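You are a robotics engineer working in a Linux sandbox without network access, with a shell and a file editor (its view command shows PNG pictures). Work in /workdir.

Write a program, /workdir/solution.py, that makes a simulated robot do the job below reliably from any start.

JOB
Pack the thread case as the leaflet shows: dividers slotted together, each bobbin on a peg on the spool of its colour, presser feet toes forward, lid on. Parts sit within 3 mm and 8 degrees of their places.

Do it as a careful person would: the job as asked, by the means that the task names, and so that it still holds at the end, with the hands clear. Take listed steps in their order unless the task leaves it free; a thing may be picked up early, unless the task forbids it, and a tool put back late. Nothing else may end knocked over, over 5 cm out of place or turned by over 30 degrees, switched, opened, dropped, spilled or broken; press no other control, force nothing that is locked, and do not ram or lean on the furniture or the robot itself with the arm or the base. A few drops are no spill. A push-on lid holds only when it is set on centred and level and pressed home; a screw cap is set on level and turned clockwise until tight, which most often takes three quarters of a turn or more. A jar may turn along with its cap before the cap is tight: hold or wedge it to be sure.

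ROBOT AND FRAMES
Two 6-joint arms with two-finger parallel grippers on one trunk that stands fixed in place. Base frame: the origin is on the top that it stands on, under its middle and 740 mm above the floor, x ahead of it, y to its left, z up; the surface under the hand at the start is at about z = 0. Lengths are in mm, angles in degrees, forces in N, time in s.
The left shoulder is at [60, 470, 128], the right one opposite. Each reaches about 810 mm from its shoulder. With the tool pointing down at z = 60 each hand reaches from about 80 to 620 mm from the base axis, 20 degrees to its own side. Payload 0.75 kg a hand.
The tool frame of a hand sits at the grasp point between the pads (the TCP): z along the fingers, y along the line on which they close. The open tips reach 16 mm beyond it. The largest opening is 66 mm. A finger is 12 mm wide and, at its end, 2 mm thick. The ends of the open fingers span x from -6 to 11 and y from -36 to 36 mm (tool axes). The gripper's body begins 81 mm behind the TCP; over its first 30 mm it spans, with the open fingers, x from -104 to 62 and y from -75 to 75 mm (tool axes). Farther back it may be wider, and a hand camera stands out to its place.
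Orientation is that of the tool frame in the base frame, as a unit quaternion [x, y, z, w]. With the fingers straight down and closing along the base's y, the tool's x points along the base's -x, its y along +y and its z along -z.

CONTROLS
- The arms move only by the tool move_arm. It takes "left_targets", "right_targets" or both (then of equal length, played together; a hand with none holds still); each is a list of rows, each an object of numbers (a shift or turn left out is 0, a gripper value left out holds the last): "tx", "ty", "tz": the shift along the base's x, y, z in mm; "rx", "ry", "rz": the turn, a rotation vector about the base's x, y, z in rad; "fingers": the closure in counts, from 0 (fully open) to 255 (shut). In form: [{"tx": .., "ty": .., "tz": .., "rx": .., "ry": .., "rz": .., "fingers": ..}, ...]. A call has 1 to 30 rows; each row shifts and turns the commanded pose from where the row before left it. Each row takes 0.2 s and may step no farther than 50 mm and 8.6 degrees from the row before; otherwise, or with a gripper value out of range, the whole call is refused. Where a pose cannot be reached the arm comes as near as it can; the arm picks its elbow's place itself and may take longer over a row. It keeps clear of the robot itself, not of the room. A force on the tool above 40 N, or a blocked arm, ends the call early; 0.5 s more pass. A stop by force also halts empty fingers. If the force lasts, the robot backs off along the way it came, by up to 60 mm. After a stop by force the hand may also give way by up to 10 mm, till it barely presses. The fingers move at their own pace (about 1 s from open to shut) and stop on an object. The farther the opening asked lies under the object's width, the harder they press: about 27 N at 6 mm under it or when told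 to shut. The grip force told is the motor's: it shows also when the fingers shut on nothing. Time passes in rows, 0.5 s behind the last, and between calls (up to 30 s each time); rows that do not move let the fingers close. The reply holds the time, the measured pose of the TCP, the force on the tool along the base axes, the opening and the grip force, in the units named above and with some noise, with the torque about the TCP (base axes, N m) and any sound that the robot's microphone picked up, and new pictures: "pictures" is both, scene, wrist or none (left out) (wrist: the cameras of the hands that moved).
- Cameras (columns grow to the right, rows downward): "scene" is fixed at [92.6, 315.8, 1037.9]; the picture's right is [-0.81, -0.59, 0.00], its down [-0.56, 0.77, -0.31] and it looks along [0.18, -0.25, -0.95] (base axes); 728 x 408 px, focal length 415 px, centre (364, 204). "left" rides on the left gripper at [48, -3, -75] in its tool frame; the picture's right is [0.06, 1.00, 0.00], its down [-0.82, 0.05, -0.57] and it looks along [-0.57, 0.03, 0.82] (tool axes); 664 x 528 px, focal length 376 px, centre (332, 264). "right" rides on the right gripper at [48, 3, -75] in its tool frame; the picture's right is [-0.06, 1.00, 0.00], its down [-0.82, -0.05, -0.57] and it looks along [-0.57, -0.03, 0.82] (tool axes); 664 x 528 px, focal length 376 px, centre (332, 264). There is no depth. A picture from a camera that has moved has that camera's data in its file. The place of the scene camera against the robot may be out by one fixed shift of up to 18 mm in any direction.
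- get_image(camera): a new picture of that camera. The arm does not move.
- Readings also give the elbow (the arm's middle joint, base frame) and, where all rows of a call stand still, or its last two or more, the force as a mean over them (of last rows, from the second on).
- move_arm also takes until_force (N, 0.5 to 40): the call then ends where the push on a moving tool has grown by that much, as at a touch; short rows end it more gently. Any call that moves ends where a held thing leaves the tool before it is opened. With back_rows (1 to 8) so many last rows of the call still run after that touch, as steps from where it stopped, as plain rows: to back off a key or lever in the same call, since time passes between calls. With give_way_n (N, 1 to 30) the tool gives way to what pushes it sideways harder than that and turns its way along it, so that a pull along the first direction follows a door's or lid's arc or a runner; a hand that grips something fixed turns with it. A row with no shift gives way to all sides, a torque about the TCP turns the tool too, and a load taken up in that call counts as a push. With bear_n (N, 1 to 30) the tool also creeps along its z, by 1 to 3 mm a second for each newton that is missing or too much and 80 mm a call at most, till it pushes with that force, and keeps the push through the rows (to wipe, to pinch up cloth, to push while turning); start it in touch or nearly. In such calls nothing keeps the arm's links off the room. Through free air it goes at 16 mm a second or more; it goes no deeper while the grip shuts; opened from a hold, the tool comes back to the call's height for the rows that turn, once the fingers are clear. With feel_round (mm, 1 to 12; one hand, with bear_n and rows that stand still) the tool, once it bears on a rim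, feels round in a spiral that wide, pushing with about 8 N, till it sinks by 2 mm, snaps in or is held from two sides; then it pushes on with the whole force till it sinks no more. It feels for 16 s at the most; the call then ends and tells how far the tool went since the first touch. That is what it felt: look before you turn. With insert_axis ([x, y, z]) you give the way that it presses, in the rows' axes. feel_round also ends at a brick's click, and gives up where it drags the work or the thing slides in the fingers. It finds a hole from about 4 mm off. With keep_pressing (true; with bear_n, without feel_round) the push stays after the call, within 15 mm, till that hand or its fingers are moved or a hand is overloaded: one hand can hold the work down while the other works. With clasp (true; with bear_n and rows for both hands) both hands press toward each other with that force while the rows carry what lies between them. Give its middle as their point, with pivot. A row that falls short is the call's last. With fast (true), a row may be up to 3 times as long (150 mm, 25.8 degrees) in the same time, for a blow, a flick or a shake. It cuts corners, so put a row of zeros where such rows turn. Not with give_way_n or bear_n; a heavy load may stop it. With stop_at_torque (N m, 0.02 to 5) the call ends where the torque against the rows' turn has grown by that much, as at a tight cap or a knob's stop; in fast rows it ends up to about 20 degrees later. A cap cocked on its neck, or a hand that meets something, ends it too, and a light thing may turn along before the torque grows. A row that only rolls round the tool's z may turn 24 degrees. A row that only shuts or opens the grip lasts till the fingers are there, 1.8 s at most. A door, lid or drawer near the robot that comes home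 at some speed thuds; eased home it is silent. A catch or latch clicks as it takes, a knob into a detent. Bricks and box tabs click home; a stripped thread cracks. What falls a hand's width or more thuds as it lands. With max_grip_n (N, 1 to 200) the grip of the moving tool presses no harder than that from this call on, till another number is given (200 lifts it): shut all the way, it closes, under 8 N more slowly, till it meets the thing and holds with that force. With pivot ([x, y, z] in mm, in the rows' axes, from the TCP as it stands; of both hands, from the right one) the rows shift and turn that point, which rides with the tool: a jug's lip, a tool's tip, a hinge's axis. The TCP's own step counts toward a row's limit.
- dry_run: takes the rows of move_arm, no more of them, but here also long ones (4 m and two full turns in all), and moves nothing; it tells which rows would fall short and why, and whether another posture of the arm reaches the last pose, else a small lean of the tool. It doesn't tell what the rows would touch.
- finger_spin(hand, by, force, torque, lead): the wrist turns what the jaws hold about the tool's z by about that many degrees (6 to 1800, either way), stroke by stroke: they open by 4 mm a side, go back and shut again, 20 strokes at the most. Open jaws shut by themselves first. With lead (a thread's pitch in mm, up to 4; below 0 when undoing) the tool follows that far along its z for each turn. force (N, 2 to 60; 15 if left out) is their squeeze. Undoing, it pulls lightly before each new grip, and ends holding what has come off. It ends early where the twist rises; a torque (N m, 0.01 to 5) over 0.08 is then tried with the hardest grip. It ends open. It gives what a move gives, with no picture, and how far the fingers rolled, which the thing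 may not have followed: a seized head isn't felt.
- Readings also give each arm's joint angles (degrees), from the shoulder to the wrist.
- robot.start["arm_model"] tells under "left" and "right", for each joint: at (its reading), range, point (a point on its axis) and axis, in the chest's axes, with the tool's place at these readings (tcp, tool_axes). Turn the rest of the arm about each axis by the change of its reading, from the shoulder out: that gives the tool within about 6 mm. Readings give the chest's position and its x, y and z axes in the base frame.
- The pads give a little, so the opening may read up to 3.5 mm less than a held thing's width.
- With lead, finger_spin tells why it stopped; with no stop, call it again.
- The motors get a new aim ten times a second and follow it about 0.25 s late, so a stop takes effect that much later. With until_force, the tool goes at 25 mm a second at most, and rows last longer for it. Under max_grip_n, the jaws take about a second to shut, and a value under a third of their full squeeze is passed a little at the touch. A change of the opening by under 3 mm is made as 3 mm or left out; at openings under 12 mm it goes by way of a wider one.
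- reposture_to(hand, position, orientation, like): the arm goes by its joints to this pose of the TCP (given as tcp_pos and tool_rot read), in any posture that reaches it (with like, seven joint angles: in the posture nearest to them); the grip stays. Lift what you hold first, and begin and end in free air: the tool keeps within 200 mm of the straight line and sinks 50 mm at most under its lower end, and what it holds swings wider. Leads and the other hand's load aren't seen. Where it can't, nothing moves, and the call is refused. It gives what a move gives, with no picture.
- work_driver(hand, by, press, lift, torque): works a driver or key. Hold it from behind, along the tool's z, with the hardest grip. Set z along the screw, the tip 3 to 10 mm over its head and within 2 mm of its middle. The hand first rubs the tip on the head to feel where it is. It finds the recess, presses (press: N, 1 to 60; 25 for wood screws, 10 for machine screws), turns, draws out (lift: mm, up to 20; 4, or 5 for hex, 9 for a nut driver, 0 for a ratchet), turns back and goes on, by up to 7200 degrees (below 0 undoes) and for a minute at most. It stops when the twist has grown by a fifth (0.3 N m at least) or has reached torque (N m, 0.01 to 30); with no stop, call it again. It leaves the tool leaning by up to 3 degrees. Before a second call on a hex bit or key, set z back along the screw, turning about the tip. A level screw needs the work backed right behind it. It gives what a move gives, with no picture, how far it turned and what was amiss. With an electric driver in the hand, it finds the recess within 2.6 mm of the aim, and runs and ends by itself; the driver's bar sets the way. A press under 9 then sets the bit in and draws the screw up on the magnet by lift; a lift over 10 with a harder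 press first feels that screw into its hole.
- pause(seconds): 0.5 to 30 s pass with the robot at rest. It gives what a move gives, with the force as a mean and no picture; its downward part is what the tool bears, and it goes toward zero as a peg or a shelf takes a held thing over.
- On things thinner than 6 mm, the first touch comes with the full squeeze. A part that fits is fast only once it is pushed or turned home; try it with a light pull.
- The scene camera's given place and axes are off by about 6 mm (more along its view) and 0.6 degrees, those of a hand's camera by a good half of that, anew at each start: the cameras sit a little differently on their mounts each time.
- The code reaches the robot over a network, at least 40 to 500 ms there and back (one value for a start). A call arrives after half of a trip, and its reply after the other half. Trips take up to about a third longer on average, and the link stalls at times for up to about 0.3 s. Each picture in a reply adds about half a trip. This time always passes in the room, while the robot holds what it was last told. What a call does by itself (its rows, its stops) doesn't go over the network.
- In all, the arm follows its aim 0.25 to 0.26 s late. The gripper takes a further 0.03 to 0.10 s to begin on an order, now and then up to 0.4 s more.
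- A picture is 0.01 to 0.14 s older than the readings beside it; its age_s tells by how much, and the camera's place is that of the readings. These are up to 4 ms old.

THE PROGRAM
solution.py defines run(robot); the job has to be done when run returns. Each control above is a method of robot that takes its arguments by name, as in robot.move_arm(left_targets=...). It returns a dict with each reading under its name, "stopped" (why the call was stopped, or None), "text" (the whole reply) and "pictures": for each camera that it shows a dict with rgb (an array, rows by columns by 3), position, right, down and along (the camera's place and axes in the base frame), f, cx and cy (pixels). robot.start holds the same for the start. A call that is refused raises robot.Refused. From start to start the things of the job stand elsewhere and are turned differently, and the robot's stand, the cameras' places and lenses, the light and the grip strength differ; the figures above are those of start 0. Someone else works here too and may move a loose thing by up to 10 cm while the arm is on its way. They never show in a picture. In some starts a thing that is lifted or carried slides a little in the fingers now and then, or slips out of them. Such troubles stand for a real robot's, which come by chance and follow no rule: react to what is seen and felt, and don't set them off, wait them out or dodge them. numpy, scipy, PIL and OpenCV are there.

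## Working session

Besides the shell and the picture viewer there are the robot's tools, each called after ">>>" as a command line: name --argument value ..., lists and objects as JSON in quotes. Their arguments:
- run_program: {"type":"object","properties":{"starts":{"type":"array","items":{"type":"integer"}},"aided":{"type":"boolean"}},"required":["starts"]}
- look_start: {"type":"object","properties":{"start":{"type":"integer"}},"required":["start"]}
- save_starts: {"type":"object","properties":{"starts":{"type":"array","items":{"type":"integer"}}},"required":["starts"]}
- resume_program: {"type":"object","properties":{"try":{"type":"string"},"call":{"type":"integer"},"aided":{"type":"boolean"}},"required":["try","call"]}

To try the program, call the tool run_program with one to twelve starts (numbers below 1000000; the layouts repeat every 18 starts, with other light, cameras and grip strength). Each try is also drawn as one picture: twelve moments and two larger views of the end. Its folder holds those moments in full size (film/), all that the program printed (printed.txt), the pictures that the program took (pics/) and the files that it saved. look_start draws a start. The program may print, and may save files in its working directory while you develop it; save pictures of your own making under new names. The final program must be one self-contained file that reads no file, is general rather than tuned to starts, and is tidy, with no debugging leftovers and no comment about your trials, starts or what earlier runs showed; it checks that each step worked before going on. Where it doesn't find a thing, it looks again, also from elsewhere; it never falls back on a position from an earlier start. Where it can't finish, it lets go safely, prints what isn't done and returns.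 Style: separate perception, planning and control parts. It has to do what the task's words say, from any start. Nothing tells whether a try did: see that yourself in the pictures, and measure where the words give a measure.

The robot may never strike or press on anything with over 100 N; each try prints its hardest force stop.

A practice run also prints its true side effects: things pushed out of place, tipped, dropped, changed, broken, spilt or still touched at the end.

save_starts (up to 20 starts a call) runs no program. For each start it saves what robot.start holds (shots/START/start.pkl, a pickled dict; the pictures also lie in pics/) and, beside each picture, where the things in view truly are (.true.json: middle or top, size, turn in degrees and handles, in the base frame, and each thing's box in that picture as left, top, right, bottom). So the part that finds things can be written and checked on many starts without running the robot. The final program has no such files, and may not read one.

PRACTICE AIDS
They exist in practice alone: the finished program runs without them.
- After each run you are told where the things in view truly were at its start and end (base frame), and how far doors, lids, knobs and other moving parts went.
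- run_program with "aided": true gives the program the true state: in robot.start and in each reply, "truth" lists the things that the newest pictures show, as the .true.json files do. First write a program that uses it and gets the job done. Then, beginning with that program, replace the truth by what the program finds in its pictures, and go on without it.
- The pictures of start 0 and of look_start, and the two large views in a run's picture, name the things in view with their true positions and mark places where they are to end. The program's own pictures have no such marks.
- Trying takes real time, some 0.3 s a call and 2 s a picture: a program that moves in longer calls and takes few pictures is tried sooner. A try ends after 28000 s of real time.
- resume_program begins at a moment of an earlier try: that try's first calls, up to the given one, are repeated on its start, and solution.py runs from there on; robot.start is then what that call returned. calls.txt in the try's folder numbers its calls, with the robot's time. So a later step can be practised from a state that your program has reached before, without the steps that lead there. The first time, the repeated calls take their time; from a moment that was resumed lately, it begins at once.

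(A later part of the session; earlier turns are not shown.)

```bash
cd /workdir/dev; cat p9_job.py | head -420
```

```text
# ============================================================================
# Control: looking round
# ============================================================================

class Scout:
    """Takes the cameras to where things can be seen. One arm works at a time, while the other is parked."""

    def __init__(self, robot, world, planner):
        self.robot, self.world, self.planner, self.parked = robot, world, planner, set()

    def park(self, hand):
        if hand not in self.parked:
            hand.follow(self.planner.route(hand, heading((250, 560 * hand.sign, 280), 25 * hand.sign, 0), hand.gap))
            self.parked.add(hand)

    def look(self, hand, goal, straight=False):
        """Takes a hand to a pose, open unless it holds something, and gives the view from there."""
        self.park(next(other for other in self.world.hands if other is not hand))
        self.parked.discard(hand)
        gap = None if hand.held else WIDEST
        path = hand.line(hand.tool.pose, goal, 12) if straight else self.planner.route(hand, goal, gap or hand.gap)
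        hand.follow(path, gap, picture=True)
        return self.world.hand_view(hand)

    def look_at(self, point, distance, wish=lambda tools: 0, hands=None):
        """A view of a point, by the hand that has the easiest way."""
        ways = [(*self.planner.vantage(hand, point, distance, wish), hand) for hand in hands or self.world.hands]
        cost, goal, hand = min(ways, key=lambda way: way[0] + 1.5 * (way[2] in self.parked))
        if not np.isfinite(cost):
            raise Setback('no hand has a view of that spot')
        return self.look(hand, goal)

    def look_from(self, thing, way, distance, hands=None):
        """A view of a thing, from a side given in its own axes if that can be."""
        way = thing.pose[:3, :3] @ way
        return self.look_at(thing.pose[:3, 3], distance, lambda tools: 3 * (tools[:, :3, 2] - tools[:, :3, 0]) @ way, hands)

    def two_sides(self, case, distance):
        for way in ((0.5, -0.85, 0), (-0.85, 0.5, 0)):
            yield self.look_from(case, way, distance)

    def look_aslant(self, case, way):
        """A low view of one of the case's long walls."""
        wall, way = apply(case.pose, np.multiply(way, 69) + (0, 0, 12)), case.pose[:3, :3] @ way
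        return self.look_at(wall, 240, lambda tools: 12 * (tools[:, :3, 2] - 0.3 * tools[:, :3, 0]) @ way)

    def look_closely(self, thing, hands=None):
        """A slanting view of a thing that no other thing hides, across it if it is long."""
        spot, length = apply(thing.pose, thing.kind.shape.middle), thing.pose[:3, 0] * thing.kind.long
        relief = self.planner.relief(thing)

        def wish(tools):
            sight_line = np.linspace(EYE, apply(inverse(tools[0]), spot), 60)
            return 4 * (np.abs(tools[:, 2, 0] + 0.45) + np.abs(tools[:, :3, 0] @ length)) - 1.2 * relief.room(tools, sight_line)

        return self.look_at(spot, 165 + 1.3 * thing.kind.shape.radius, wish, hands)

    def glance(self):
        return self.world.overhead_view(self.robot.get_image(camera='scene')['pictures']['scene'])

    def overhead(self):
        for hand in self.world.hands:
            self.park(hand)
        return self.glance()

    def sweep(self, hand, across=235):
        """Views along the hand's half of the table."""
        views = []
        for x, pitch in ((440, 12), (380, 0), (220, 0), (60, 0)):
            with contextlib.suppress(Setback):
                goal = self.planner.within_reach(hand, heading((x, across * hand.sign, 327), 0, pitch))
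                views.append(self.world.kept(self.look(hand, goal)))
        return views

    def outlooks(self, spot):
        """More and more views to search in, beginning where a thing was last seen."""
        yield []
        if spot is not None:
            yield [self.world.kept(self.look_at(spot, 330))]
        yield [self.overhead()]
        for across in (235, 90):
            for hand in self.world.hands:
                yield self.sweep(hand, across)

    def confirm(self, thing):
        """Takes a close look at a doubtful sighting. Once a whole search has failed, a weaker match will do."""
        world, spot = self.world, apply(thing.pose, thing.kind.shape.middle)
        try:
            view = self.look_closely(thing)
            thing.lost = True
            if world.find(thing, [view], world.PASSABLE if thing.elusive else world.CONFIRMED, spot[:2]):
                return True
            self.planner.shunned.append(view.camera.parent.pose)
        except Setback:
            thing.lost = True
        world.false_leads.append((thing.kind, spot[:2]))
        return False

    def locate(self, thing, views=()):
        """Finds a lost thing, in the given views or else in new ones."""
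        new, spot = [], None
        if thing.parent and not views and not thing.elusive:
            spot = thing.pose[:3, 3] * (1, 1, thing.parent is not self.world.table)
        try:
            for more in self.outlooks(spot):
                new += more
                for _ in range(3 if views or new else 0):
                    if not self.world.find(thing, [*views, *new], last_seen=spot):
                        break
                    if self.confirm(thing):
                        thing.elusive = False
                        return
            thing.elusive = True
            raise Setback(f'the {thing.name} is not to be found')
        finally:
            self.world.discard(new)
            self.world.false_leads.clear()

    def keep_track(self, thing):
        """Makes sure from above that a large thing has not been moved into the hands' way."""
        if not thing.lost and self.world.measure(self.glance(), thing, least=0.6) is False:
            thing.lost = True
            with contextlib.suppress(Setback):
                self.locate(thing)


# ============================================================================
# Control: picking parts up and putting them down
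# ============================================================================

class Descent:
    """The last stretch of a held part's way, down into its seat."""

    PECKS = ((0, 0), (0, 0), (1.1, 0), (-1.1, 0), (0, -1.1), (0, 1.1),
             (1.5, 1.5), (-1.5, -1.5), (1.5, -1.5), (-1.5, 1.5), (2.3, 0), (-2.3, 0), (0, -2.3), (0, 2.3))
    WIGGLES = (1.8, 2.6)
    # Row, shift toward the first end, heights of the two ends over the rim, and how widely each of them sways.
    TUCK = np.array([(0, -1.8, 3, 14, 0, 0), (3, -1.8, 1, 12, 3.3, 3.3), (25, -1.8, -6, 5, 4.6, 4.6),
                     (33, 2.5, -6, 4, 1.4, 3.3), (63, 2.5, -7, -6, 0.5, 5), (70, 0, -7, -7, 0, 0)])

    def __init__(self, hand, place, turn):
        self.hand, self.thing, self.kind, self.place, self.turn = hand, hand.held, hand.held.kind, place, turn
        self.final = place is self.thing.place

    @property
    def seat(self):
        return self.place.pose @ self.turn

    def goal(self, height, aside=(0, 0)):
        """The tool pose that has the part at a height over its seat."""
        return pose((*aside, height)) @ self.seat @ inverse(self.thing.local)

    def off(self):
        """Where the part's sole is against the seat."""
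        return apply(self.thing.pose - self.seat, self.kind.sole).mean(0)

    def aim(self):
        """Where to set the part down: if what carries it is a little off, on the side that makes up for that."""
        return np.clip((self.thing.ideal() - self.seat)[:2, 3], -1.5, 1.5) * self.final

    def miss(self):
        return self.off()[:2] - self.aim()

    def line_up(self, tool):
        self.hand.glide(tool)
        self.hand.settle(tool, apply(self.thing.local, self.kind.sole), 1.0)

    def tools_for(self, poses):
        return self.seat @ np.array(poses) @ inverse(self.thing.local)

    def wiggle(self, lip, width):
        """Lowers the part past a lip, rubbing it to and fro so that it finds its way in."""
        beat, fade = 2 * np.pi * np.arange(1, 29), np.minimum(np.arange(27, -1, -1) / 4, 1)
        length = width * (1.8 if self.kind.long else 1)
        x, y, yaw = fade * [length * np.sin(beat / 25), width * np.sin(beat / 6), 0.4 * np.sin(beat / 10)]
        self.hand.trace(self.tools_for([standing(*step) for step in zip(x, y, np.linspace(lip - 3, lip - 7, 28), yaw)]))

    def tuck(self):
        """Dips one end of a divider into its slot and slides it up to the wall, which leaves room to lower the other end."""
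        end, rows = -np.sign(self.thing.local[0, 0]), np.arange(self.TUCK[-1, 0] + 1)
        course = np.transpose([np.interp(rows, self.TUCK[:, 0], column) for column in self.TUCK.T[1:]])
        course[:, 3:] *= np.sin(2 * np.pi * rows / 12)[:, None]
        slope = np.degrees(end / (2 * self.kind.sole[1, 0]))
        tools = self.tools_for([pose((end * shift, (y1 + y2) / 2, self.place.depth + (z1 + z2) / 2),
                                     spin(2, slope * (y1 - y2)) @ spin(1, slope * (z2 - z1)))
                                for shift, z1, z2, y1, y2 in course])
        self.line_up(tools[0])
        self.hand.trace(tools[1:])
        return self.off()[2] < self.place.depth - 4 and self.passes(self.place.lips[1], (0, 0), self.WIGGLES[0])

    def passes(self, lip, aside, width):
        """Takes the part past a lip, wiggling by a width if it catches. The lid tilts unfelt, so it always enters that way."""
        if self.kind is not LID:
            self.hand.glide(self.goal(lip - 7, aside), 4, free=False)
        if width and self.off()[2] > lip - 4:
            self.wiggle(lip, width)
        return self.off()[2] < lip - 4

    def enter(self):
        """Lines the part up and lets it down past all lips. A small one that catches is lifted and tried a little aside."""
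        if self.kind in DIVIDERS and self.final:
            return self.tuck()
        small, top = self.kind.shape.radius < 35, self.place.depth
        for peck, width in [(peck, 0) for peck in self.PECKS] if small else [((0, 0), width) for width in self.WIGGLES]:
            aside = self.seat[:2, :2] @ peck
            self.line_up(self.goal(top + 4, aside))
            if all(self.passes(lip, aside, width) for lip in self.place.lips):
                return True
            top = max(self.place.depth, self.off()[2])
        return False

    def touch_down(self):
        """Sets the part down, again and again till the readings have it on the spot. The lid is pressed home."""
        lead, ground = np.zeros(2), 0
        for within in 0.15 * np.arange(8) + (6 if self.kind.long or not self.final else 1.2 if self.kind.captive else 0.7):
            self.hand.glide(self.goal(ground - 2.5, self.aim() + lead), 5, free=False)
            if self.kind is LID and self.final:
                self.hand.glide(self.goal(-20), 3, free=False)
                self.hand.glide(self.goal(-3), 5, free=False)
            if self.off()[2] > min([6, *np.multiply(self.place.lips, 0.4)]):
                return False
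            if np.linalg.norm(self.miss()) < within:
                return True
            lead, ground = np.clip(lead - 0.4 * self.miss(), -1.2, 1.2), max(self.off()[2], 0)
            self.hand.glide(self.goal(ground + 3.5, self.aim() + lead), free=False)
        return False


class Handler:
    """Moves parts, with a look before and after each step."""

    def __init__(self, world, planner, scout):
        self.world, self.planner, self.scout = world, planner, scout

    def check(self, view, thing, needed=True):
        """Makes sure that a thing is where it was. If a mere carrier is gone, so may be the whole stack."""
        seen = self.world.measure(view, thing, loose=True)
        if seen is False or needed and not seen:
            thing.lost = True
            thing.chain()[0].lost |= not needed
            raise Setback(f'the {thing.name} is not where it was')

    def watch(self, view, thing, needed=True):
        """Measures what a thing rests on, then the thing itself."""
        if isinstance(thing, Thing):
            self.watch(view, thing.parent, False)
            self.check(view, thing, needed)

    def clear_above(self, thing, grasp):
        """The tool pose of a grasp, raised till the fingertips are just over the part."""
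        tool = thing.pose @ grasp
        tips = apply(tool, [(-5, 0, 16), (5, 0, 16)])[:, 2].min()
        return raised(tool, apply(thing.pose, thing.kind.shape.hull)[:, 2].max() - tips + 8)

    def pick(self, thing, hold):
        hand, grasp, width = hold.hand, hold.grasp, hold.grip.width
        opening = min(width + SPREAD, WIDEST)
        if thing.handled and thing.kind in DIVIDERS:
            self.world.belief.loosen(thing, *thing.slack())
            self.watch(self.scout.look_closely(thing, [hand]), thing)
        with self.planner.trial(thing.pose @ grasp):
            self.watch(self.scout.look(hand, self.planner.lookout(hand, thing.pose @ grasp)), thing)
            hand.glide(self.clear_above(thing, grasp), 25, gap=opening, picture=True)
            self.watch(self.world.hand_view(hand), thing)
            hand.glide(thing.pose @ grasp)
            hand.settle(thing.pose @ grasp, BITE[None], 1.2, 0.8 if thing.kind.shape.radius < 25 else 0.4)
            hand.shut(thing.kind.force)
            if not width - 4.5 < hand.gap < width + 2.5 or hand.gap < 0.8:
                hand.open(opening)
                raise Setback(f'the fingers did not close well on the {thing.name}')
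        self.world.jostled(thing.parent)
        self.world.take_up(hand, thing, grasp)
        hand.glide(raised(hand.tool.pose, 30), 8, free=False)

    def shove(self, thing):
        """Pushes a part that cannot be gripped where it lies out into the open."""
        hand, start, end = self.planner.stroke(thing)
        self.scout.look(hand, self.planner.lookout(hand, start))
        hand.glide(raised(start, 40), 25, gap=0)
        hand.glide(start)
        hand.glide(end, 5, free=False)

    def watch_place(self, view, place):
        """Measures what a place is on. Seated dividers, with their sharp edges, tell best where the case is."""
        self.watch(view, place.parent, False)
        for landmark in self.world.known():
            if landmark.seated() and landmark.kind in DIVIDERS and landmark.place is not place:
                self.world.belief.loosen(landmark, (0.15, 0.15, 0, 0, 0, 0.08))
                self.world.measure(view, landmark)

    def watch_both(self, view, hand, place, wary):
        """Measures the held part and its place in one picture. False if the part seems to have slid in the fingers.

        A divider is seen edge on, which tells too little to judge that.
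        """
        edge_on = hand.held.kind in DIVIDERS
        seen = self.world.measure(view, hand.held, loose=wary and not edge_on, wary=True)
        self.watch_place(view, place)
        return edge_on or seen is not False

    def approach(self, hand, place):
        """Brings the held part close over its place, in the turn that suits the hand."""
        thing = hand.held
        for wary in (True, False):
            cost, turn = self.planner.turn_at(hand, place)
            if not np.isfinite(cost):
                raise Setback(f'the {thing.name} cannot be set down as it is held')
            descent = Descent(hand, place, turn)
            if all(self.watch_both(self.scout.look(hand, descent.goal(height), straight), hand, place, wary)
                   for height, straight in ((place.hover, False), (place.depth + 9, True))):
                return descent
            if wary:
                aside = self.planner.within_reach(hand, descent.goal(place.hover + 35) @ pose((0, 30, 0)))
                self.world.measure(self.scout.look(hand, aside), thing, loose=True)
        if descent.final:
            raise Setback(f'the {thing.name} does not sit in the fingers as it should')
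        return descent

    def lower(self, descent, wary):
        """Lets the held part down into its place, and makes sure by feel and by sight that it is there."""
        hand, thing, place = descent.hand, descent.thing, descent.place
        entered = descent.enter()
        for within in (4,) if thing.kind.captive else (1.0, 1.3, 1.8):
            home = entered and descent.touch_down()
            self.world.jostled(thing)
            if place.lips:
                self.world.jostled(place.parent)
            if home and thing.kind.long or not descent.final:
                return
            if not home:
                break
            hand.snap()
            if not self.watch_both(self.world.hand_view(hand), hand, place, wary) and wary:
                break
            if np.linalg.norm(descent.miss()) < within:
                return
        hand.glide(raised(hand.tool.pose, place.depth + 8 - descent.off()[2]), free=False)
        raise Setback(f'the {thing.name} does not go home')

    def put(self, hand, place, wary=True):
        thing = hand.held
        descent = self.approach(hand, place)
        with self.planner.trial(descent.goal(0)):
            self.lower(descent, wary)
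        grasp, opening = inverse(thing.local), self.planner.opening(hand)
        self.world.set_down(thing, place.parent, place.local @ descent.turn)
        hand.open(opening)
        hand.glide(raised(hand.tool.pose, (self.clear_above(thing, grasp) - hand.tool.pose)[2, 3]), 8)
        if thing.kind is LID and descent.final:
            return self.check_lid(thing)
        view = self.scout.look(hand, self.planner.lookout(hand, thing.pose @ grasp))
        self.watch_place(view, place)
        self.check(view, thing)

    def check_lid(self, lid):
        """Measures from two sides how the lid lies on the case."""
        self.world.belief.loosen(lid, *lid.slack())
        try:
            for view in self.scout.two_sides(lid.parent, 330):
                self.watch(view, lid)
        except Setback:
            lid.lost = True
            raise

    def recover(self):
        """After a setback: notes a part that has left the fingers, and gets each hand into free air."""
        for hand in self.world.hands:
            if hand in self.scout.parked:
                continue
            thing = hand.held
            with contextlib.suppress(Setback):
                if thing:
                    hand.shut(thing.kind.force)
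                elif hand.gap < WIDEST - 1:
                    hand.open(max(hand.gap + 4, 13))
            if thing and hand.gap < max(0.8, min(grip.width for grip in thing.kind.grips) - 4.5):
                hand.hold(None)
                self.world.belief.attach(thing, self.world.table)
                thing.lost = True
            if hand.tool.pose[2, 3] < 130:
                with contextlib.suppress(Setback):
                    hand.glide(self.planner.within_reach(hand, raised(hand.tool.pose, 35)), free=False)


# ============================================================================
# The job
# ============================================================================

class Job:
    """Finds the kit, then packs it step by step as the leaflet shows."""

    ATTEMPTS = 10
    SHIFT, TURN = 3, 8

    def __init__(self, robot):
        belief, readings = Belief(), robot.pause(seconds=0.5)
        self.hands = [Hand(robot, side, belief, readings) for side in ('left', 'right')]
        self.world = World(belief, self.hands)
        self.planner = Planner(self.world)
        self.scout = Scout(robot, self.world, self.planner)
        self.handler = Handler(self.world, self.planner, self.scout)
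        self.case, self.lid, self.leaflet = Thing('case', CASE), Thing('lid', LID), Thing('leaflet', LEAFLET)
        self.block = Thing('foot block', BLOCK)
        self.cans = [Thing('oil bottle', OIL), Thing('pin tin', TIN)]
        self.dividers = [Thing('long divider', LONG_DIVIDER)] + [Thing('short divider', SHORT_DIVIDER) for _ in range(2)]
        self.pegs = [Thing('peg', PEG) for _ in range(3)]
        self.spools, self.bobbins, self.feet = ([Thing(f'{colour} {name}', kind) for colour, kind in kinds.items()]
                                                for name, kinds in (('spool', SPOOLS), ('bobbin', BOBBINS), ('foot', FEET)))
        self.holders = [Thing('rack', RACK), Thing('bobbin strip', BOBBIN_STRIP), Thing('peg strip', PEG_STRIP)]
        self.contents = [*self.dividers, *self.spools, *self.pegs, *self.bobbins, self.block, *self.cans, *self.feet]

    def survey(self, retries):
        """Finds the case, learns each arm's errors from views of it, and takes stock of the table.

        While there are retries, each with other views, a case that does not fit all views well is a setback.
        """
        world, scout, case = self.world, self.scout, self.case
        views = [scout.overhead()]
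```

```bash
cd /workdir/dev; cat p9_job.py | sed -n 420,700p
```

```text
        views = [scout.overhead()]
        world.find_leaflet(self.leaflet, views)
        if world.find(case, views) < world.SURE:
            case.lost = True
            scout.locate(case, views)
        for hand in self.hands:
            ways = np.roll([(0, -hand.sign, 0), (-1, 0, 0), (0, hand.sign, 0)], retries + 1, 0)
            for distance, way in zip((340, 300, 280), ways):
                view = scout.look_from(case, way, distance, [hand])
                if world.measure(view, case, least=0.62 * bool(retries)) is False and retries:
                    raise Setback('the case is not where it was')
                views.append(world.kept(view))
            views += scout.sweep(hand)
        for side in (-1, 1):
            if world.face_case(case, views) < world.PLAIN_LABEL:
                views.append(world.kept(scout.look_aslant(case, (0, side, 0))))
        world.face_case(case, views)
        world.find_leaflet(self.leaflet, views)
        things = [*self.spools, self.block, *self.cans, *self.holders, self.lid,
                  *self.dividers, *self.bobbins, *self.pegs, *self.feet]
        for thing in [thing for thing in things if world.find(thing, views) < world.SURE]:
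            if thing.lost or not scout.confirm(thing):
                with contextlib.suppress(Setback):
                    scout.locate(thing, views)
        world.discard(views)

    def steps(self):
        """The leaflet's steps: parts that are alike, and their places as parent and pose."""
        case, columns = self.case, (-1, 0, 1)
        yield self.dividers[:1], [(case, standing(0, 0, FLOOR))]
        yield self.dividers[1:], [(case, standing(x, 0, FLOOR, 90)) for x in (-WALL, WALL)]
        for spool, column in zip(self.spools, columns):
            yield [spool], [(case, standing(column * BAY, ROW, FLOOR))]
        yield self.pegs, [(spool, standing(0, 0, 41.9)) for spool in self.spools]
        for bobbin, spool in zip(self.bobbins, self.spools):
            yield [bobbin], [(next(peg for peg in self.pegs if peg.place.parent is spool), standing(0, 0, 24.3))]
        yield [self.block], [(case, standing(0, -28.5, FLOOR))]
        for can, column in zip(self.cans, (-1, 1)):
            yield [can], [(case, standing(column * BAY, -ROW, FLOOR))]
        for foot, column in zip(self.feet, columns):
            yield [foot], [(self.block, standing(column * 19, 0, 28.3))]

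    def in_place(self, thing, within=SHIFT):
        if thing not in self.world.known() or not thing.seated():
            return False
        off, shape = inverse(thing.place.local) @ thing.local, thing.kind.shape
        if thing is self.lid:
            return apply(off - np.eye(4), shape.hull)[:, 2].max() < 5.5 and np.linalg.norm(off[:2, 3]) < 4.5
        if thing in self.dividers:
            return min(np.abs(apply(off @ turn - np.eye(4), thing.kind.sole)).max() for turn in thing.kind.turns) < 3.5
        turn = tilt_of(off) if shape.round else min(np.linalg.norm(step_of(off @ turn)[3:]) for turn in thing.kind.turns)
        share = 1 if thing.kind.captive else within / self.SHIFT + 0.25 * (thing in self.cans)
        return np.linalg.norm(apply(off - np.eye(4), (0, 0, shape.middle[2]))) < share * self.SHIFT \
            and turn < share * self.TURN * 0.7

    def advance(self, thing, attempt):
        """One go at taking a part to its place, or to a stopover on the way. After some failures it is gripped anew."""
        place, hand = thing.place, next((hand for hand in self.hands if hand.held is thing), None)
        if hand and (attempt % 3 == 2 or thing in self.dividers):
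            self.handler.put(hand, self.planner.refuge(hand))
        if thing.rides_on_table():
            hold = self.planner.transfer(thing, place)
            if not np.isfinite(hold.cost):
                thing.lost = True
                if attempt and thing.parent is self.world.table and not thing.kind.long:
                    self.handler.shove(thing)
                raise Setback(f'no way to take the {thing.name} to its place')
            hand, place = hold.hand, hold.place
            self.handler.pick(thing, hold)
        self.handler.put(hand, place, wary=attempt % 3 != 1)

    def bring(self, thing, place):
        """Goes on till a part sits in its place, aiming at a good margin at first."""
        thing.place = place
        for attempt in range(self.ATTEMPTS + 1):
            try:
                for needed in (*place.parent.chain(), *(thing.chain() if thing.parent else (*self.holders, thing))):
                    if needed.lost:
                        self.scout.locate(needed)
                if self.in_place(thing, 1.2 + 0.25 * attempt):
                    return self.world.square_up(thing)
                if attempt < self.ATTEMPTS:
                    self.advance(thing, attempt)
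            except Setback as setback:
                print(setback)
                self.handler.recover()
        raise Setback(f'the {thing.name} could not be put in its place')

    def fill(self, things, spots):
        """Puts parts that are alike into their places, the hardest to handle first."""
        skyline = max(apply(other.pose, other.kind.shape.hull)[:, 2].max()
                      for other in self.world.things if other.rides_on(self.case))
        things, places = list(things), [Place(*spot, things[0].kind.lips, skyline) for spot in spots]
        while things:
            self.scout.keep_track(self.lid)
            costs = np.array([[self.planner.direct(thing, place).cost if len(things) > 1 and not thing.lost else 0
                               for place in places] for thing in things])
            hardest = costs.min(1).argmax()
            self.bring(things.pop(hardest), places.pop(costs[hardest].argmin()))

    def inspect(self):
        """Looks the packed case over from two sides. Gives the parts that are gone, or too far off with their load."""
        verdicts = []
        for view in self.scout.two_sides(self.case, 260):
            self.handler.watch(view, self.case)
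            verdicts.append([self.world.measure(view, thing, loose=thing not in self.dividers) for thing in self.contents])
        for thing, seen in zip(self.contents, zip(*verdicts)):
            thing.lost = thing in (*self.bobbins, *self.cans, *self.feet) and False in seen and True not in seen
        strays = [thing.chain()[1] for thing in self.contents if thing not in self.dividers
                  and np.linalg.norm((thing.pose - thing.ideal())[:2, 3]) > 0.72 * self.SHIFT]
        return [thing for thing in self.contents if thing.lost or thing in strays]

    def pack(self):
        for things, spots in self.steps():
            self.fill(things, spots)
        for _ in range(2):
            try:
                faulty = self.inspect()
                for thing in faulty:
                    self.bring(thing, thing.place)
                if not faulty:
                    break
            except Setback as setback:
                if not all(thing.seated() for thing in self.contents):
                    raise
                print(setback)
                if self.case.lost:
                    self.scout.locate(self.case)
        self.fill([self.lid], [(self.case, standing(0, 0, LEDGE))])

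    def wind_up(self):
        """Sets down whatever is still held, clears the hands, and tells what is not done."""
        for hand, _ in itertools.product(sorted(self.hands, key=lambda hand: not hand.held), range(3)):
            try:
                if hand.held:
                    self.handler.put(hand, self.planner.refuge(hand), wary=False)
                self.scout.park(hand)
            except Setback:
                self.handler.recover()
        missing = [thing.name for thing in (*self.contents, self.lid) if not self.in_place(thing)]
        print('Not in place: ' + ', '.join(missing) if missing else 'The thread case is packed.')


def surveyed_job(robot):
    for retries in (2, 1, 0):
        job = Job(robot)
        try:
            job.survey(retries)
            break
        except Setback as setback:
            print(setback)
            job.case.lost = True
    return job


def run(robot):
    job = surveyed_job(robot)
    try:
        if not job.case.lost:
            job.pack()
    except Setback as setback:
        print(setback)
    job.wind_up()
```

```bash
cd /workdir/dev; cat p7_plan.py
```

```text
# ============================================================================
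# Planning: where a hand fits, how to hold a part, and the way there
# ============================================================================

class Setback(Exception):
    """A step did not work out; the caller looks again and tries anew."""


BITE, EYE = np.array([0, 0, 11.0]), np.array([46, 0, -74.0])
WIDEST, SPREAD = 65.9, 12.0


def heading(position, yaw, pitch):
    """A tool pose that points down, with the fingers leaning ahead by a pitch."""
    return pose(position, spin(2, yaw) @ spin(1, 180 - pitch))


@functools.lru_cache(None)
def gripper_points(gap):
    """Points on the fingers' ends, and on the rest of the gripper, in the tool frame."""
    fingers = [lattice(((-4.9 - 0.37 * up, 4.9 + 0.2 * up), (gap / 2, gap / 2 + 1.5 + 0.45 * up), (16 - up, 16 - up)),
                       4 + up / 8) for up in range(0, 44, 4)]
    roots = lattice(((-30, 30), (gap / 2, gap / 2 + 25), (-78, -36)), 14)
    boxes = (((-38, 38), (-75, 75), (-115, -78)), ((-104, -38), (-22, 22), (-125, -81)),
             ((36, 66), (-17, 17), (-105, -70)), ((-40, 40), (-40, 40), (-250, -115)))
    fingers = np.vstack(fingers)
    return (np.vstack([fingers, fingers * (1, -1, 1)]),
            np.vstack([roots, roots * (1, -1, 1)] + [lattice(box, 16) for box in boxes]))


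@functools.lru_cache(None)
def grasps_of(grip, flips):
    """The tool poses, in a part's frame, that meet a grip."""
    poses = [heading((0, 0, 0), grip.yaw + flip, pitch) for flip in flips for pitch in np.arange(-180, 180, 7.5)]
    return np.array([pose(grip.point) @ t @ pose(-BITE) for t in poses])


class Relief:
    """How high things stand over each millimetre of the table, widened by several margins."""

    MARGINS = (0.6, 2, 4, 8, 16)
    CORNER, SIZE = np.array([-200, -800]), np.array([1100, 1600])

    def __init__(self, bodies):
        solids = sorted((apply(t, solid) for shape, t in bodies for solid in shape.solids), key=lambda solid: solid[:, 2].max())
        self.maps = np.zeros((len(self.MARGINS), *self.SIZE[::-1]), np.uint16)
        for layer, margin in zip(self.maps, self.MARGINS):
            layer[:] = 5 * margin
            for solid in solids:
                outline = cv2.convexHull(np.round((solid[:, :2] - self.CORNER) * 16).astype(np.int32))
                height = int(10 * (solid[:, 2].max() + 0.6 * margin))
                cv2.fillConvexPoly(layer, outline, height, shift=4)
                cv2.polylines(layer, [outline], True, height, max(int(2 * margin - 1), 1), shift=4)

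    def room(self, poses, points):
        """For each pose, how many of the margins the points keep."""
        placed = points.astype(np.float32) @ poses[:, :3, :3].transpose(0, 2, 1).astype(np.float32)
        placed += (poses[:, None, :3, 3] - np.r_[self.CORNER - 0.5, 0]).astype(np.float32)
        x, y = (np.clip(placed[..., i].astype(np.int32), 0, self.SIZE[i] - 1) for i in (0, 1))
        cells, heights = y * self.SIZE[0] + x, 10 * placed[..., 2]
        kept, left = np.zeros(len(poses), int), np.arange(len(poses))
        for layer in self.maps:
            left = left[(heights[left] > layer.ravel()[cells[left]]).all(1)]
            kept[left] += 1
        return kept


class Place:
    """Where a part is to rest: a pose in a parent, and the heights over it at which the part enters a close fit."""

    def __init__(self, parent, local, lips=(), skyline=0):
        self.parent, self.local, self.lips, self.depth = parent, local, lips, max(lips, default=0)
        self.hover = max(self.depth + 25, 45, skyline + 8 - self.pose[2, 3])

    @property
    def pose(self):
        return self.parent.pose @ self.local


class Hold:
    """A way to take a part to a place: the hand, the grip, and the tool's pose in the part."""

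    def __init__(self, cost, hand, grip, grasp, place):
        self.cost, self.hand, self.grip, self.grasp, self.place = cost, hand, grip, grasp, place


class Planner:
    FINGER_COSTS = np.array([(np.inf, 3, 1, 0.3, 0, 0), (10, 3, 1, 0.3, 0, 0)])
    BODY_COSTS = np.array([(np.inf, np.inf, np.inf, 4, 0.8, 0), (np.inf, np.inf, 12, 4, 0.8, 0)])
    TRAVEL_HEIGHT, RELAY_COST = 110, 9
    SLIPS = [pose(BITE + (0, 0, 12), spin(1, turn)) @ pose(-BITE) for turn in (-22, 22)]

    def __init__(self, world):
        self.world, self.shunned = world, []

    def relief(self, *but):
        return Relief([(thing.kind.shape, thing.pose) for thing in self.world.known()
                       if thing.rides_on_table() and thing not in but])

    @contextlib.contextmanager
    def trial(self, tool):
        """Shuns a tool pose from now on, unless what is done there goes without a setback."""
        self.shunned.append(tool)
        yield
        self.shunned.pop()

    @staticmethod
    def strain(hand, tools, bend):
        """How awkward each tool pose is for an arm; infinite where it cannot be reached with the elbow bent by so much."""
        q = hand.tool.angles(tools)
        lean = np.degrees(np.arccos(np.clip(-tools[:, 2, 2], -1, 1)))
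        reached, room = hand.linkage.allows(q, bend) & (lean < 72), np.full(len(q), np.inf)
        near = reached & (np.linalg.norm(tools[:, :2, 3] - hand.linkage.shoulder[:2], axis=1) < 230)
        room[near] = [hand.linkage.base_room(angles) for angles in q[near]]
        excess = np.stack([lean / 30, (61 - q[:, 2]) / 18, (q[:, 2] - 150) / 10, (np.abs(q[:, 3]) - 60) / 60,
                           (35 - q[:, 4]) / 15, (q[:, 4] - 110) / 10, (np.abs(q[:, 5]) - 145) / 15, (18 - room) / 6,
                           (110 - hand.linkage.trunk_room(tools)) / 13])
        return np.where(reached, (np.maximum(excess, 0) ** 2).sum(0), np.inf)

    def stances(self, hand, relief, tools, gap, rise, leeway=0):
        """The cost of coming straight down on each tool pose; without a relief, for the arm alone.

        A plan is made with no leeway, so that it can be carried out with a leeway of 1.
        """
        cost = np.full(tools.shape[:-2], np.inf)
        down = tools[..., 2, 2] < -0.3
        cost[down] = np.maximum(self.strain(hand, tools[down], 15 - 5 * leeway),
                                0.7 * self.strain(hand, raised(tools[down], rise), 11 - 5 * leeway))
        for failed in self.shunned:
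            cost += 3 * np.exp(-(((tools - failed) * (2, 2, 2, 0.04)) ** 2).sum((-1, -2)))
        if relief is not None:
            for points, costs in zip(gripper_points(round(min(gap, WIDEST))), (self.FINGER_COSTS, self.BODY_COSTS)):
                usable = np.isfinite(cost)
                cost[usable] += costs[leeway, relief.room(tools[usable], points)]
        return cost

    def options(self, kind, t, relief, spread=SPREAD, rise=30):
        """For a part at a pose: the costs of all grasps (by the part's turn and the grasp) for each hand and grip."""
        flips = (0,) if kind.shape.round else (0, 180)
        return {(hand, grip): self.stances(hand, relief, t @ kind.turns[:, None] @ grasps_of(grip, flips),
                                           grip.width + spread, rise)
                for hand in self.world.hands for grip in kind.grips}

    def options_at(self, kind, place, relief):
        """The same for fitting a part into its place."""
        options = self.options(kind, place.pose, relief, 5, place.hover)
        return {(hand, grip): costs + (0 if grip.square else np.inf) for (hand, grip), costs in options.items()}

    @staticmethod
    def join(kind, takes, leaves, place):
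        """The cheapest hold that is among the options at both ends."""
        totals = {key: takes[key].min(0) + leaves[key].min(0) + key[1].cost for key in takes}
        hand, grip = key = min(totals, key=lambda key: totals[key].min())
        best = totals[key].argmin()
        grasp = grasps_of(grip, (0,) if kind.shape.round else (0, 180))[best]
        return Hold(totals[key][best], hand, grip, kind.turns[takes[key][:, best].argmin()] @ grasp, place)

    def direct(self, thing, place):
        kind, relief = thing.kind, self.relief(thing)
        return self.join(kind, self.options(kind, thing.pose, relief), self.options_at(kind, place, relief), place)

    def free_spots(self, relief, radius):
        """Bare spots of the table between the arms, those that both reach best first."""
        bare = (relief.maps[0, ::10, ::10] < 10).astype(np.uint8)
        room = 10 * cv2.distanceTransform(bare, cv2.DIST_L2, 5)[::3, ::3]
        spots = np.stack(np.meshgrid(*(np.arange(0, size, 30) for size in Relief.SIZE)), -1) + Relief.CORNER
        x, y = np.moveaxis(spots, -1, 0)
        merit = np.minimum(room - radius, 45) * 3 - np.hypot(x - 60, np.abs(y) + 470)
        usable = (room > radius + 14) & (x > 40) & (x < 520) & (np.abs(y) < 340)
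        return spots[usable][np.argsort(-merit[usable])]

    def stopovers(self, thing, relief, lying):
        """Places on the table where a part may be set down on its way."""
        kind, outline, spots, places = thing.kind, thing.kind.shape.hull[:, :2], [], []
        rests = [standing(0, 0, 0, yaw) @ rest for rest in kind.rests[:1 + 3 * lying]
                 for yaw in ([0] if kind.shape.round and tilt_of(rest) < 1 else range(0, 360, 30))]
        for spot in self.free_spots(relief, np.clip(40, outline.max(0).min(), np.linalg.norm(outline, axis=1).max())):
            if len(spots) < 14 and all(np.linalg.norm(spot - other) > 55 for other in spots):
                poses = standing(*spot) @ rests
                poses = poses[relief.room(raised(poses, 10), kind.skin) >= 4]
                places += [Place(self.world.table, t) for t in poses]
                spots += [spot] * bool(len(poses))
        return places

    def transfer(self, thing, place):
        """The hold that takes a part to its place or, if there is no good one, to a stopover."""
        kind, relief = thing.kind, self.relief(thing)
        takes, leaves = self.options(kind, thing.pose, relief), self.options_at(kind, place, relief)
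        best = self.join(kind, takes, leaves, place)
        if best.cost < self.RELAY_COST + 3:
            return best

        def via(stop, among):
            there = self.options(kind, stop.pose, among)
            first = self.join(kind, takes, there, stop)
            first.cost += self.join(kind, there, leaves, place).cost + self.RELAY_COST
            return first

        stops = self.stopovers(thing, relief, tilt_of(thing.pose) > 30)
        rough = sorted((via(stop, None) for stop in stops), key=lambda hold: hold.cost)
        return min([best] + [via(hold.place, relief) for hold in rough[:12]], key=lambda hold: hold.cost)

    def stroke(self, thing):
        """A hand, and two tool poses between which its shut fingers push a part to where there is the most room."""
        relief, hull, strokes = self.relief(thing), apply(thing.pose, thing.kind.shape.hull), []
        middle = apply(thing.pose, thing.kind.shape.middle)
        tools = np.array([heading((*middle[:2], hull[:, 2].min() + 6), yaw, pitch) @ pose((0, 0, -16))
                          for yaw in range(0, 360, 15) for pitch in range(-45, 60, 15)])
        for hand, bearing, length in itertools.product(self.world.hands, range(0, 360, 10), (30, 55)):
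            way = spin(2, bearing)[:, 0]
            shifts = np.array([pose(way * step) for step in ((hull - middle) @ way).min() + np.linspace(-8, length, 4)])
            costs = self.stances(hand, relief, shifts[:, None] @ tools, 0, 40).max(0)
            costs -= length / 10 + 2 * relief.room(pose(way * length + (0, 0, 10))[None], hull)
            strokes.append((costs.min(), hand, *shifts[[0, -1]] @ tools[costs.argmin()]))
        cost, *stroke = min(strokes, key=lambda stroke: stroke[0])
        if not np.isfinite(cost):
            raise Setback(f'no finger gets behind the {thing.name}')
        return stroke

    def turn_at(self, hand, place, relief=None):
        """The cost of setting the held part down at a place, and its best turn there. A laden part keeps its heading."""
        turns = hand.held.kind.turns[:1 if self.world.load_of(hand.held) else None]
        tools = place.pose @ turns @ inverse(hand.held.local)
        costs = self.stances(hand, relief or self.relief(), tools, hand.gap + 5, place.hover, leeway=1)
        costs = costs + np.nan_to_num(np.abs(hand.tool.angles(tools) - hand.tool.q)[:, 5]) / 500
        return costs.min(), turns[costs.argmin()]

    def opening(self, hand):
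        """How wide the fingers can open to let go without touching the neighbours."""
        relief, tool = self.relief(*hand.held.place.parent.chain()[1:]), hand.tool.pose[None]
        gaps = np.clip(hand.gap + np.array([14, 11, 8.5, 6]), 13, WIDEST)
        return next((gap for gap in gaps if relief.room(tool, gripper_points(round(gap))[0])[0] > 1), gaps[-1])

    def refuge(self, hand):
        """The best place on the table for the held part, upright if that can be."""
        relief = self.relief()
        places = self.stopovers(hand.held, relief, hand.held.kind not in DIVIDERS)
        costs = [self.turn_at(hand, place, relief)[0] + 20 * (tilt_of(place.local) > 1) for place in places]
        if not np.isfinite(costs).any():
            raise Setback(f'there is no place to set the {hand.held.name} down')
        return places[np.argmin(costs)]

    def lookout(self, hand, tool):
        """A tool pose above and behind another, from which the open hand sees what is there."""
        steps = (25, 50), (45, 30), (15, 75), (60, 60), (35, 15), (90, 90), (55, 0)
        tools = [raised(tool, up) @ pose((0, 0, -back)) for up, back in steps]
        tools = np.array(tools + [self.within_reach(hand, self.inward(hand, each, 25)) for each in tools])
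        return tools[np.argmin(self.stances(hand, self.relief(), tools, WIDEST, 0) + 0.7 * np.arange(len(tools)))]

    def vantage(self, hand, point, distance, wish):
        """The cost of the best tool pose from which the camera sees a point clear of the fingers, and that pose."""
        ahead = hand.camera.local[:3, 3] + distance * np.array([-np.sin(0.3), 0, np.cos(0.3)])
        tools = np.array([heading(point, yaw, pitch) @ pose(-ahead)
                          for yaw in range(0, 360, 15) for pitch in range(-15, 60, 15)])
        costs = self.stances(hand, self.relief(), tools, WIDEST, 0) + wish(tools)
        costs = costs + np.nan_to_num(np.abs(hand.tool.angles(tools) - hand.tool.q).max(1)) / 150
        return costs.min(), tools[costs.argmin()]

    @staticmethod
    def within_reach(hand, tool):
        """A pose near a tool pose that the arm's length and the ranges of its joints allow."""
        q = hand.tool.angles(hand.linkage.pulled_in(tool))
        return hand.tool.pose_at(np.clip(q, hand.linkage.low + 5, hand.linkage.high - 5))

    @staticmethod
    def inward(hand, tool, distance):
        """A tool pose shifted toward the open middle of the hand's side of the table."""
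        way = (310, 200 * hand.sign) - tool[:2, 3]
        return pose((*way * distance / max(np.linalg.norm(way), distance), 0)) @ tool

    def route(self, hand, goal, gap):
        """Joint readings for the way up, across and down to a tool pose.

        The way across leaves room for a held part to slide in the fingers, and bends inward if need be.
        """
        relief, start = self.relief(), hand.tool.pose
        load = apply(hand.held.local, hand.held.kind.skin) if hand.held else np.empty((0, 3))
        points = np.vstack([load] + [cloud for width in {gap, hand.gap} for cloud in gripper_points(round(width))])
        slid = np.vstack([apply(slip, load) for slip in self.SLIPS])
        lowest = [apply(t, points)[:, 2].min() for t in (start, goal)]
        near = np.linalg.norm(apply(start, points) - apply(goal, points), axis=1).max() < 110
        levels = [0] * int(near) + list(self.TRAVEL_HEIGHT + np.array([0, 25, 60, 110, 170]))
        for margins, detour, level in itertools.product((5, 4), (0, 100, 200, 400), levels):
            ends = [self.within_reach(hand, raised(t, level - low)) if low < level else t
                    for t, low in zip((start, goal), lowest)]
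            corners = [hand.tool.angles(ends[0]) if lowest[0] < level else hand.tool.q, hand.tool.angles(ends[1])]
            if detour:
                corners[1:1] = [hand.tool.angles(self.within_reach(hand, self.inward(hand, end, detour))) for end in ends]
            if np.isfinite(corners).all() and hand.linkage.allows(np.array(corners[1:]), 6).all():
                across = [q for a, b in zip(corners, corners[1:]) for q in np.linspace(a, b, int(np.abs(a - b).max() / 2) + 3)]
                tools = np.array([hand.tool.pose_at(q) for q in across])
                rooms = [relief.room(tools, cloud) for cloud in (points, slid)]
                if all(room.min() >= min(margins, room[0], room[-1]) for room in rooms) and rooms[0][1:].min() >= 2:
                    return (hand.line(start, ends[0], 40) if lowest[0] < level else []) + corners[1:] + \
                        (hand.line(ends[1], goal, 30) if lowest[1] < level else [])
        raise Setback(f'no clear way for the {hand.side} hand')
```

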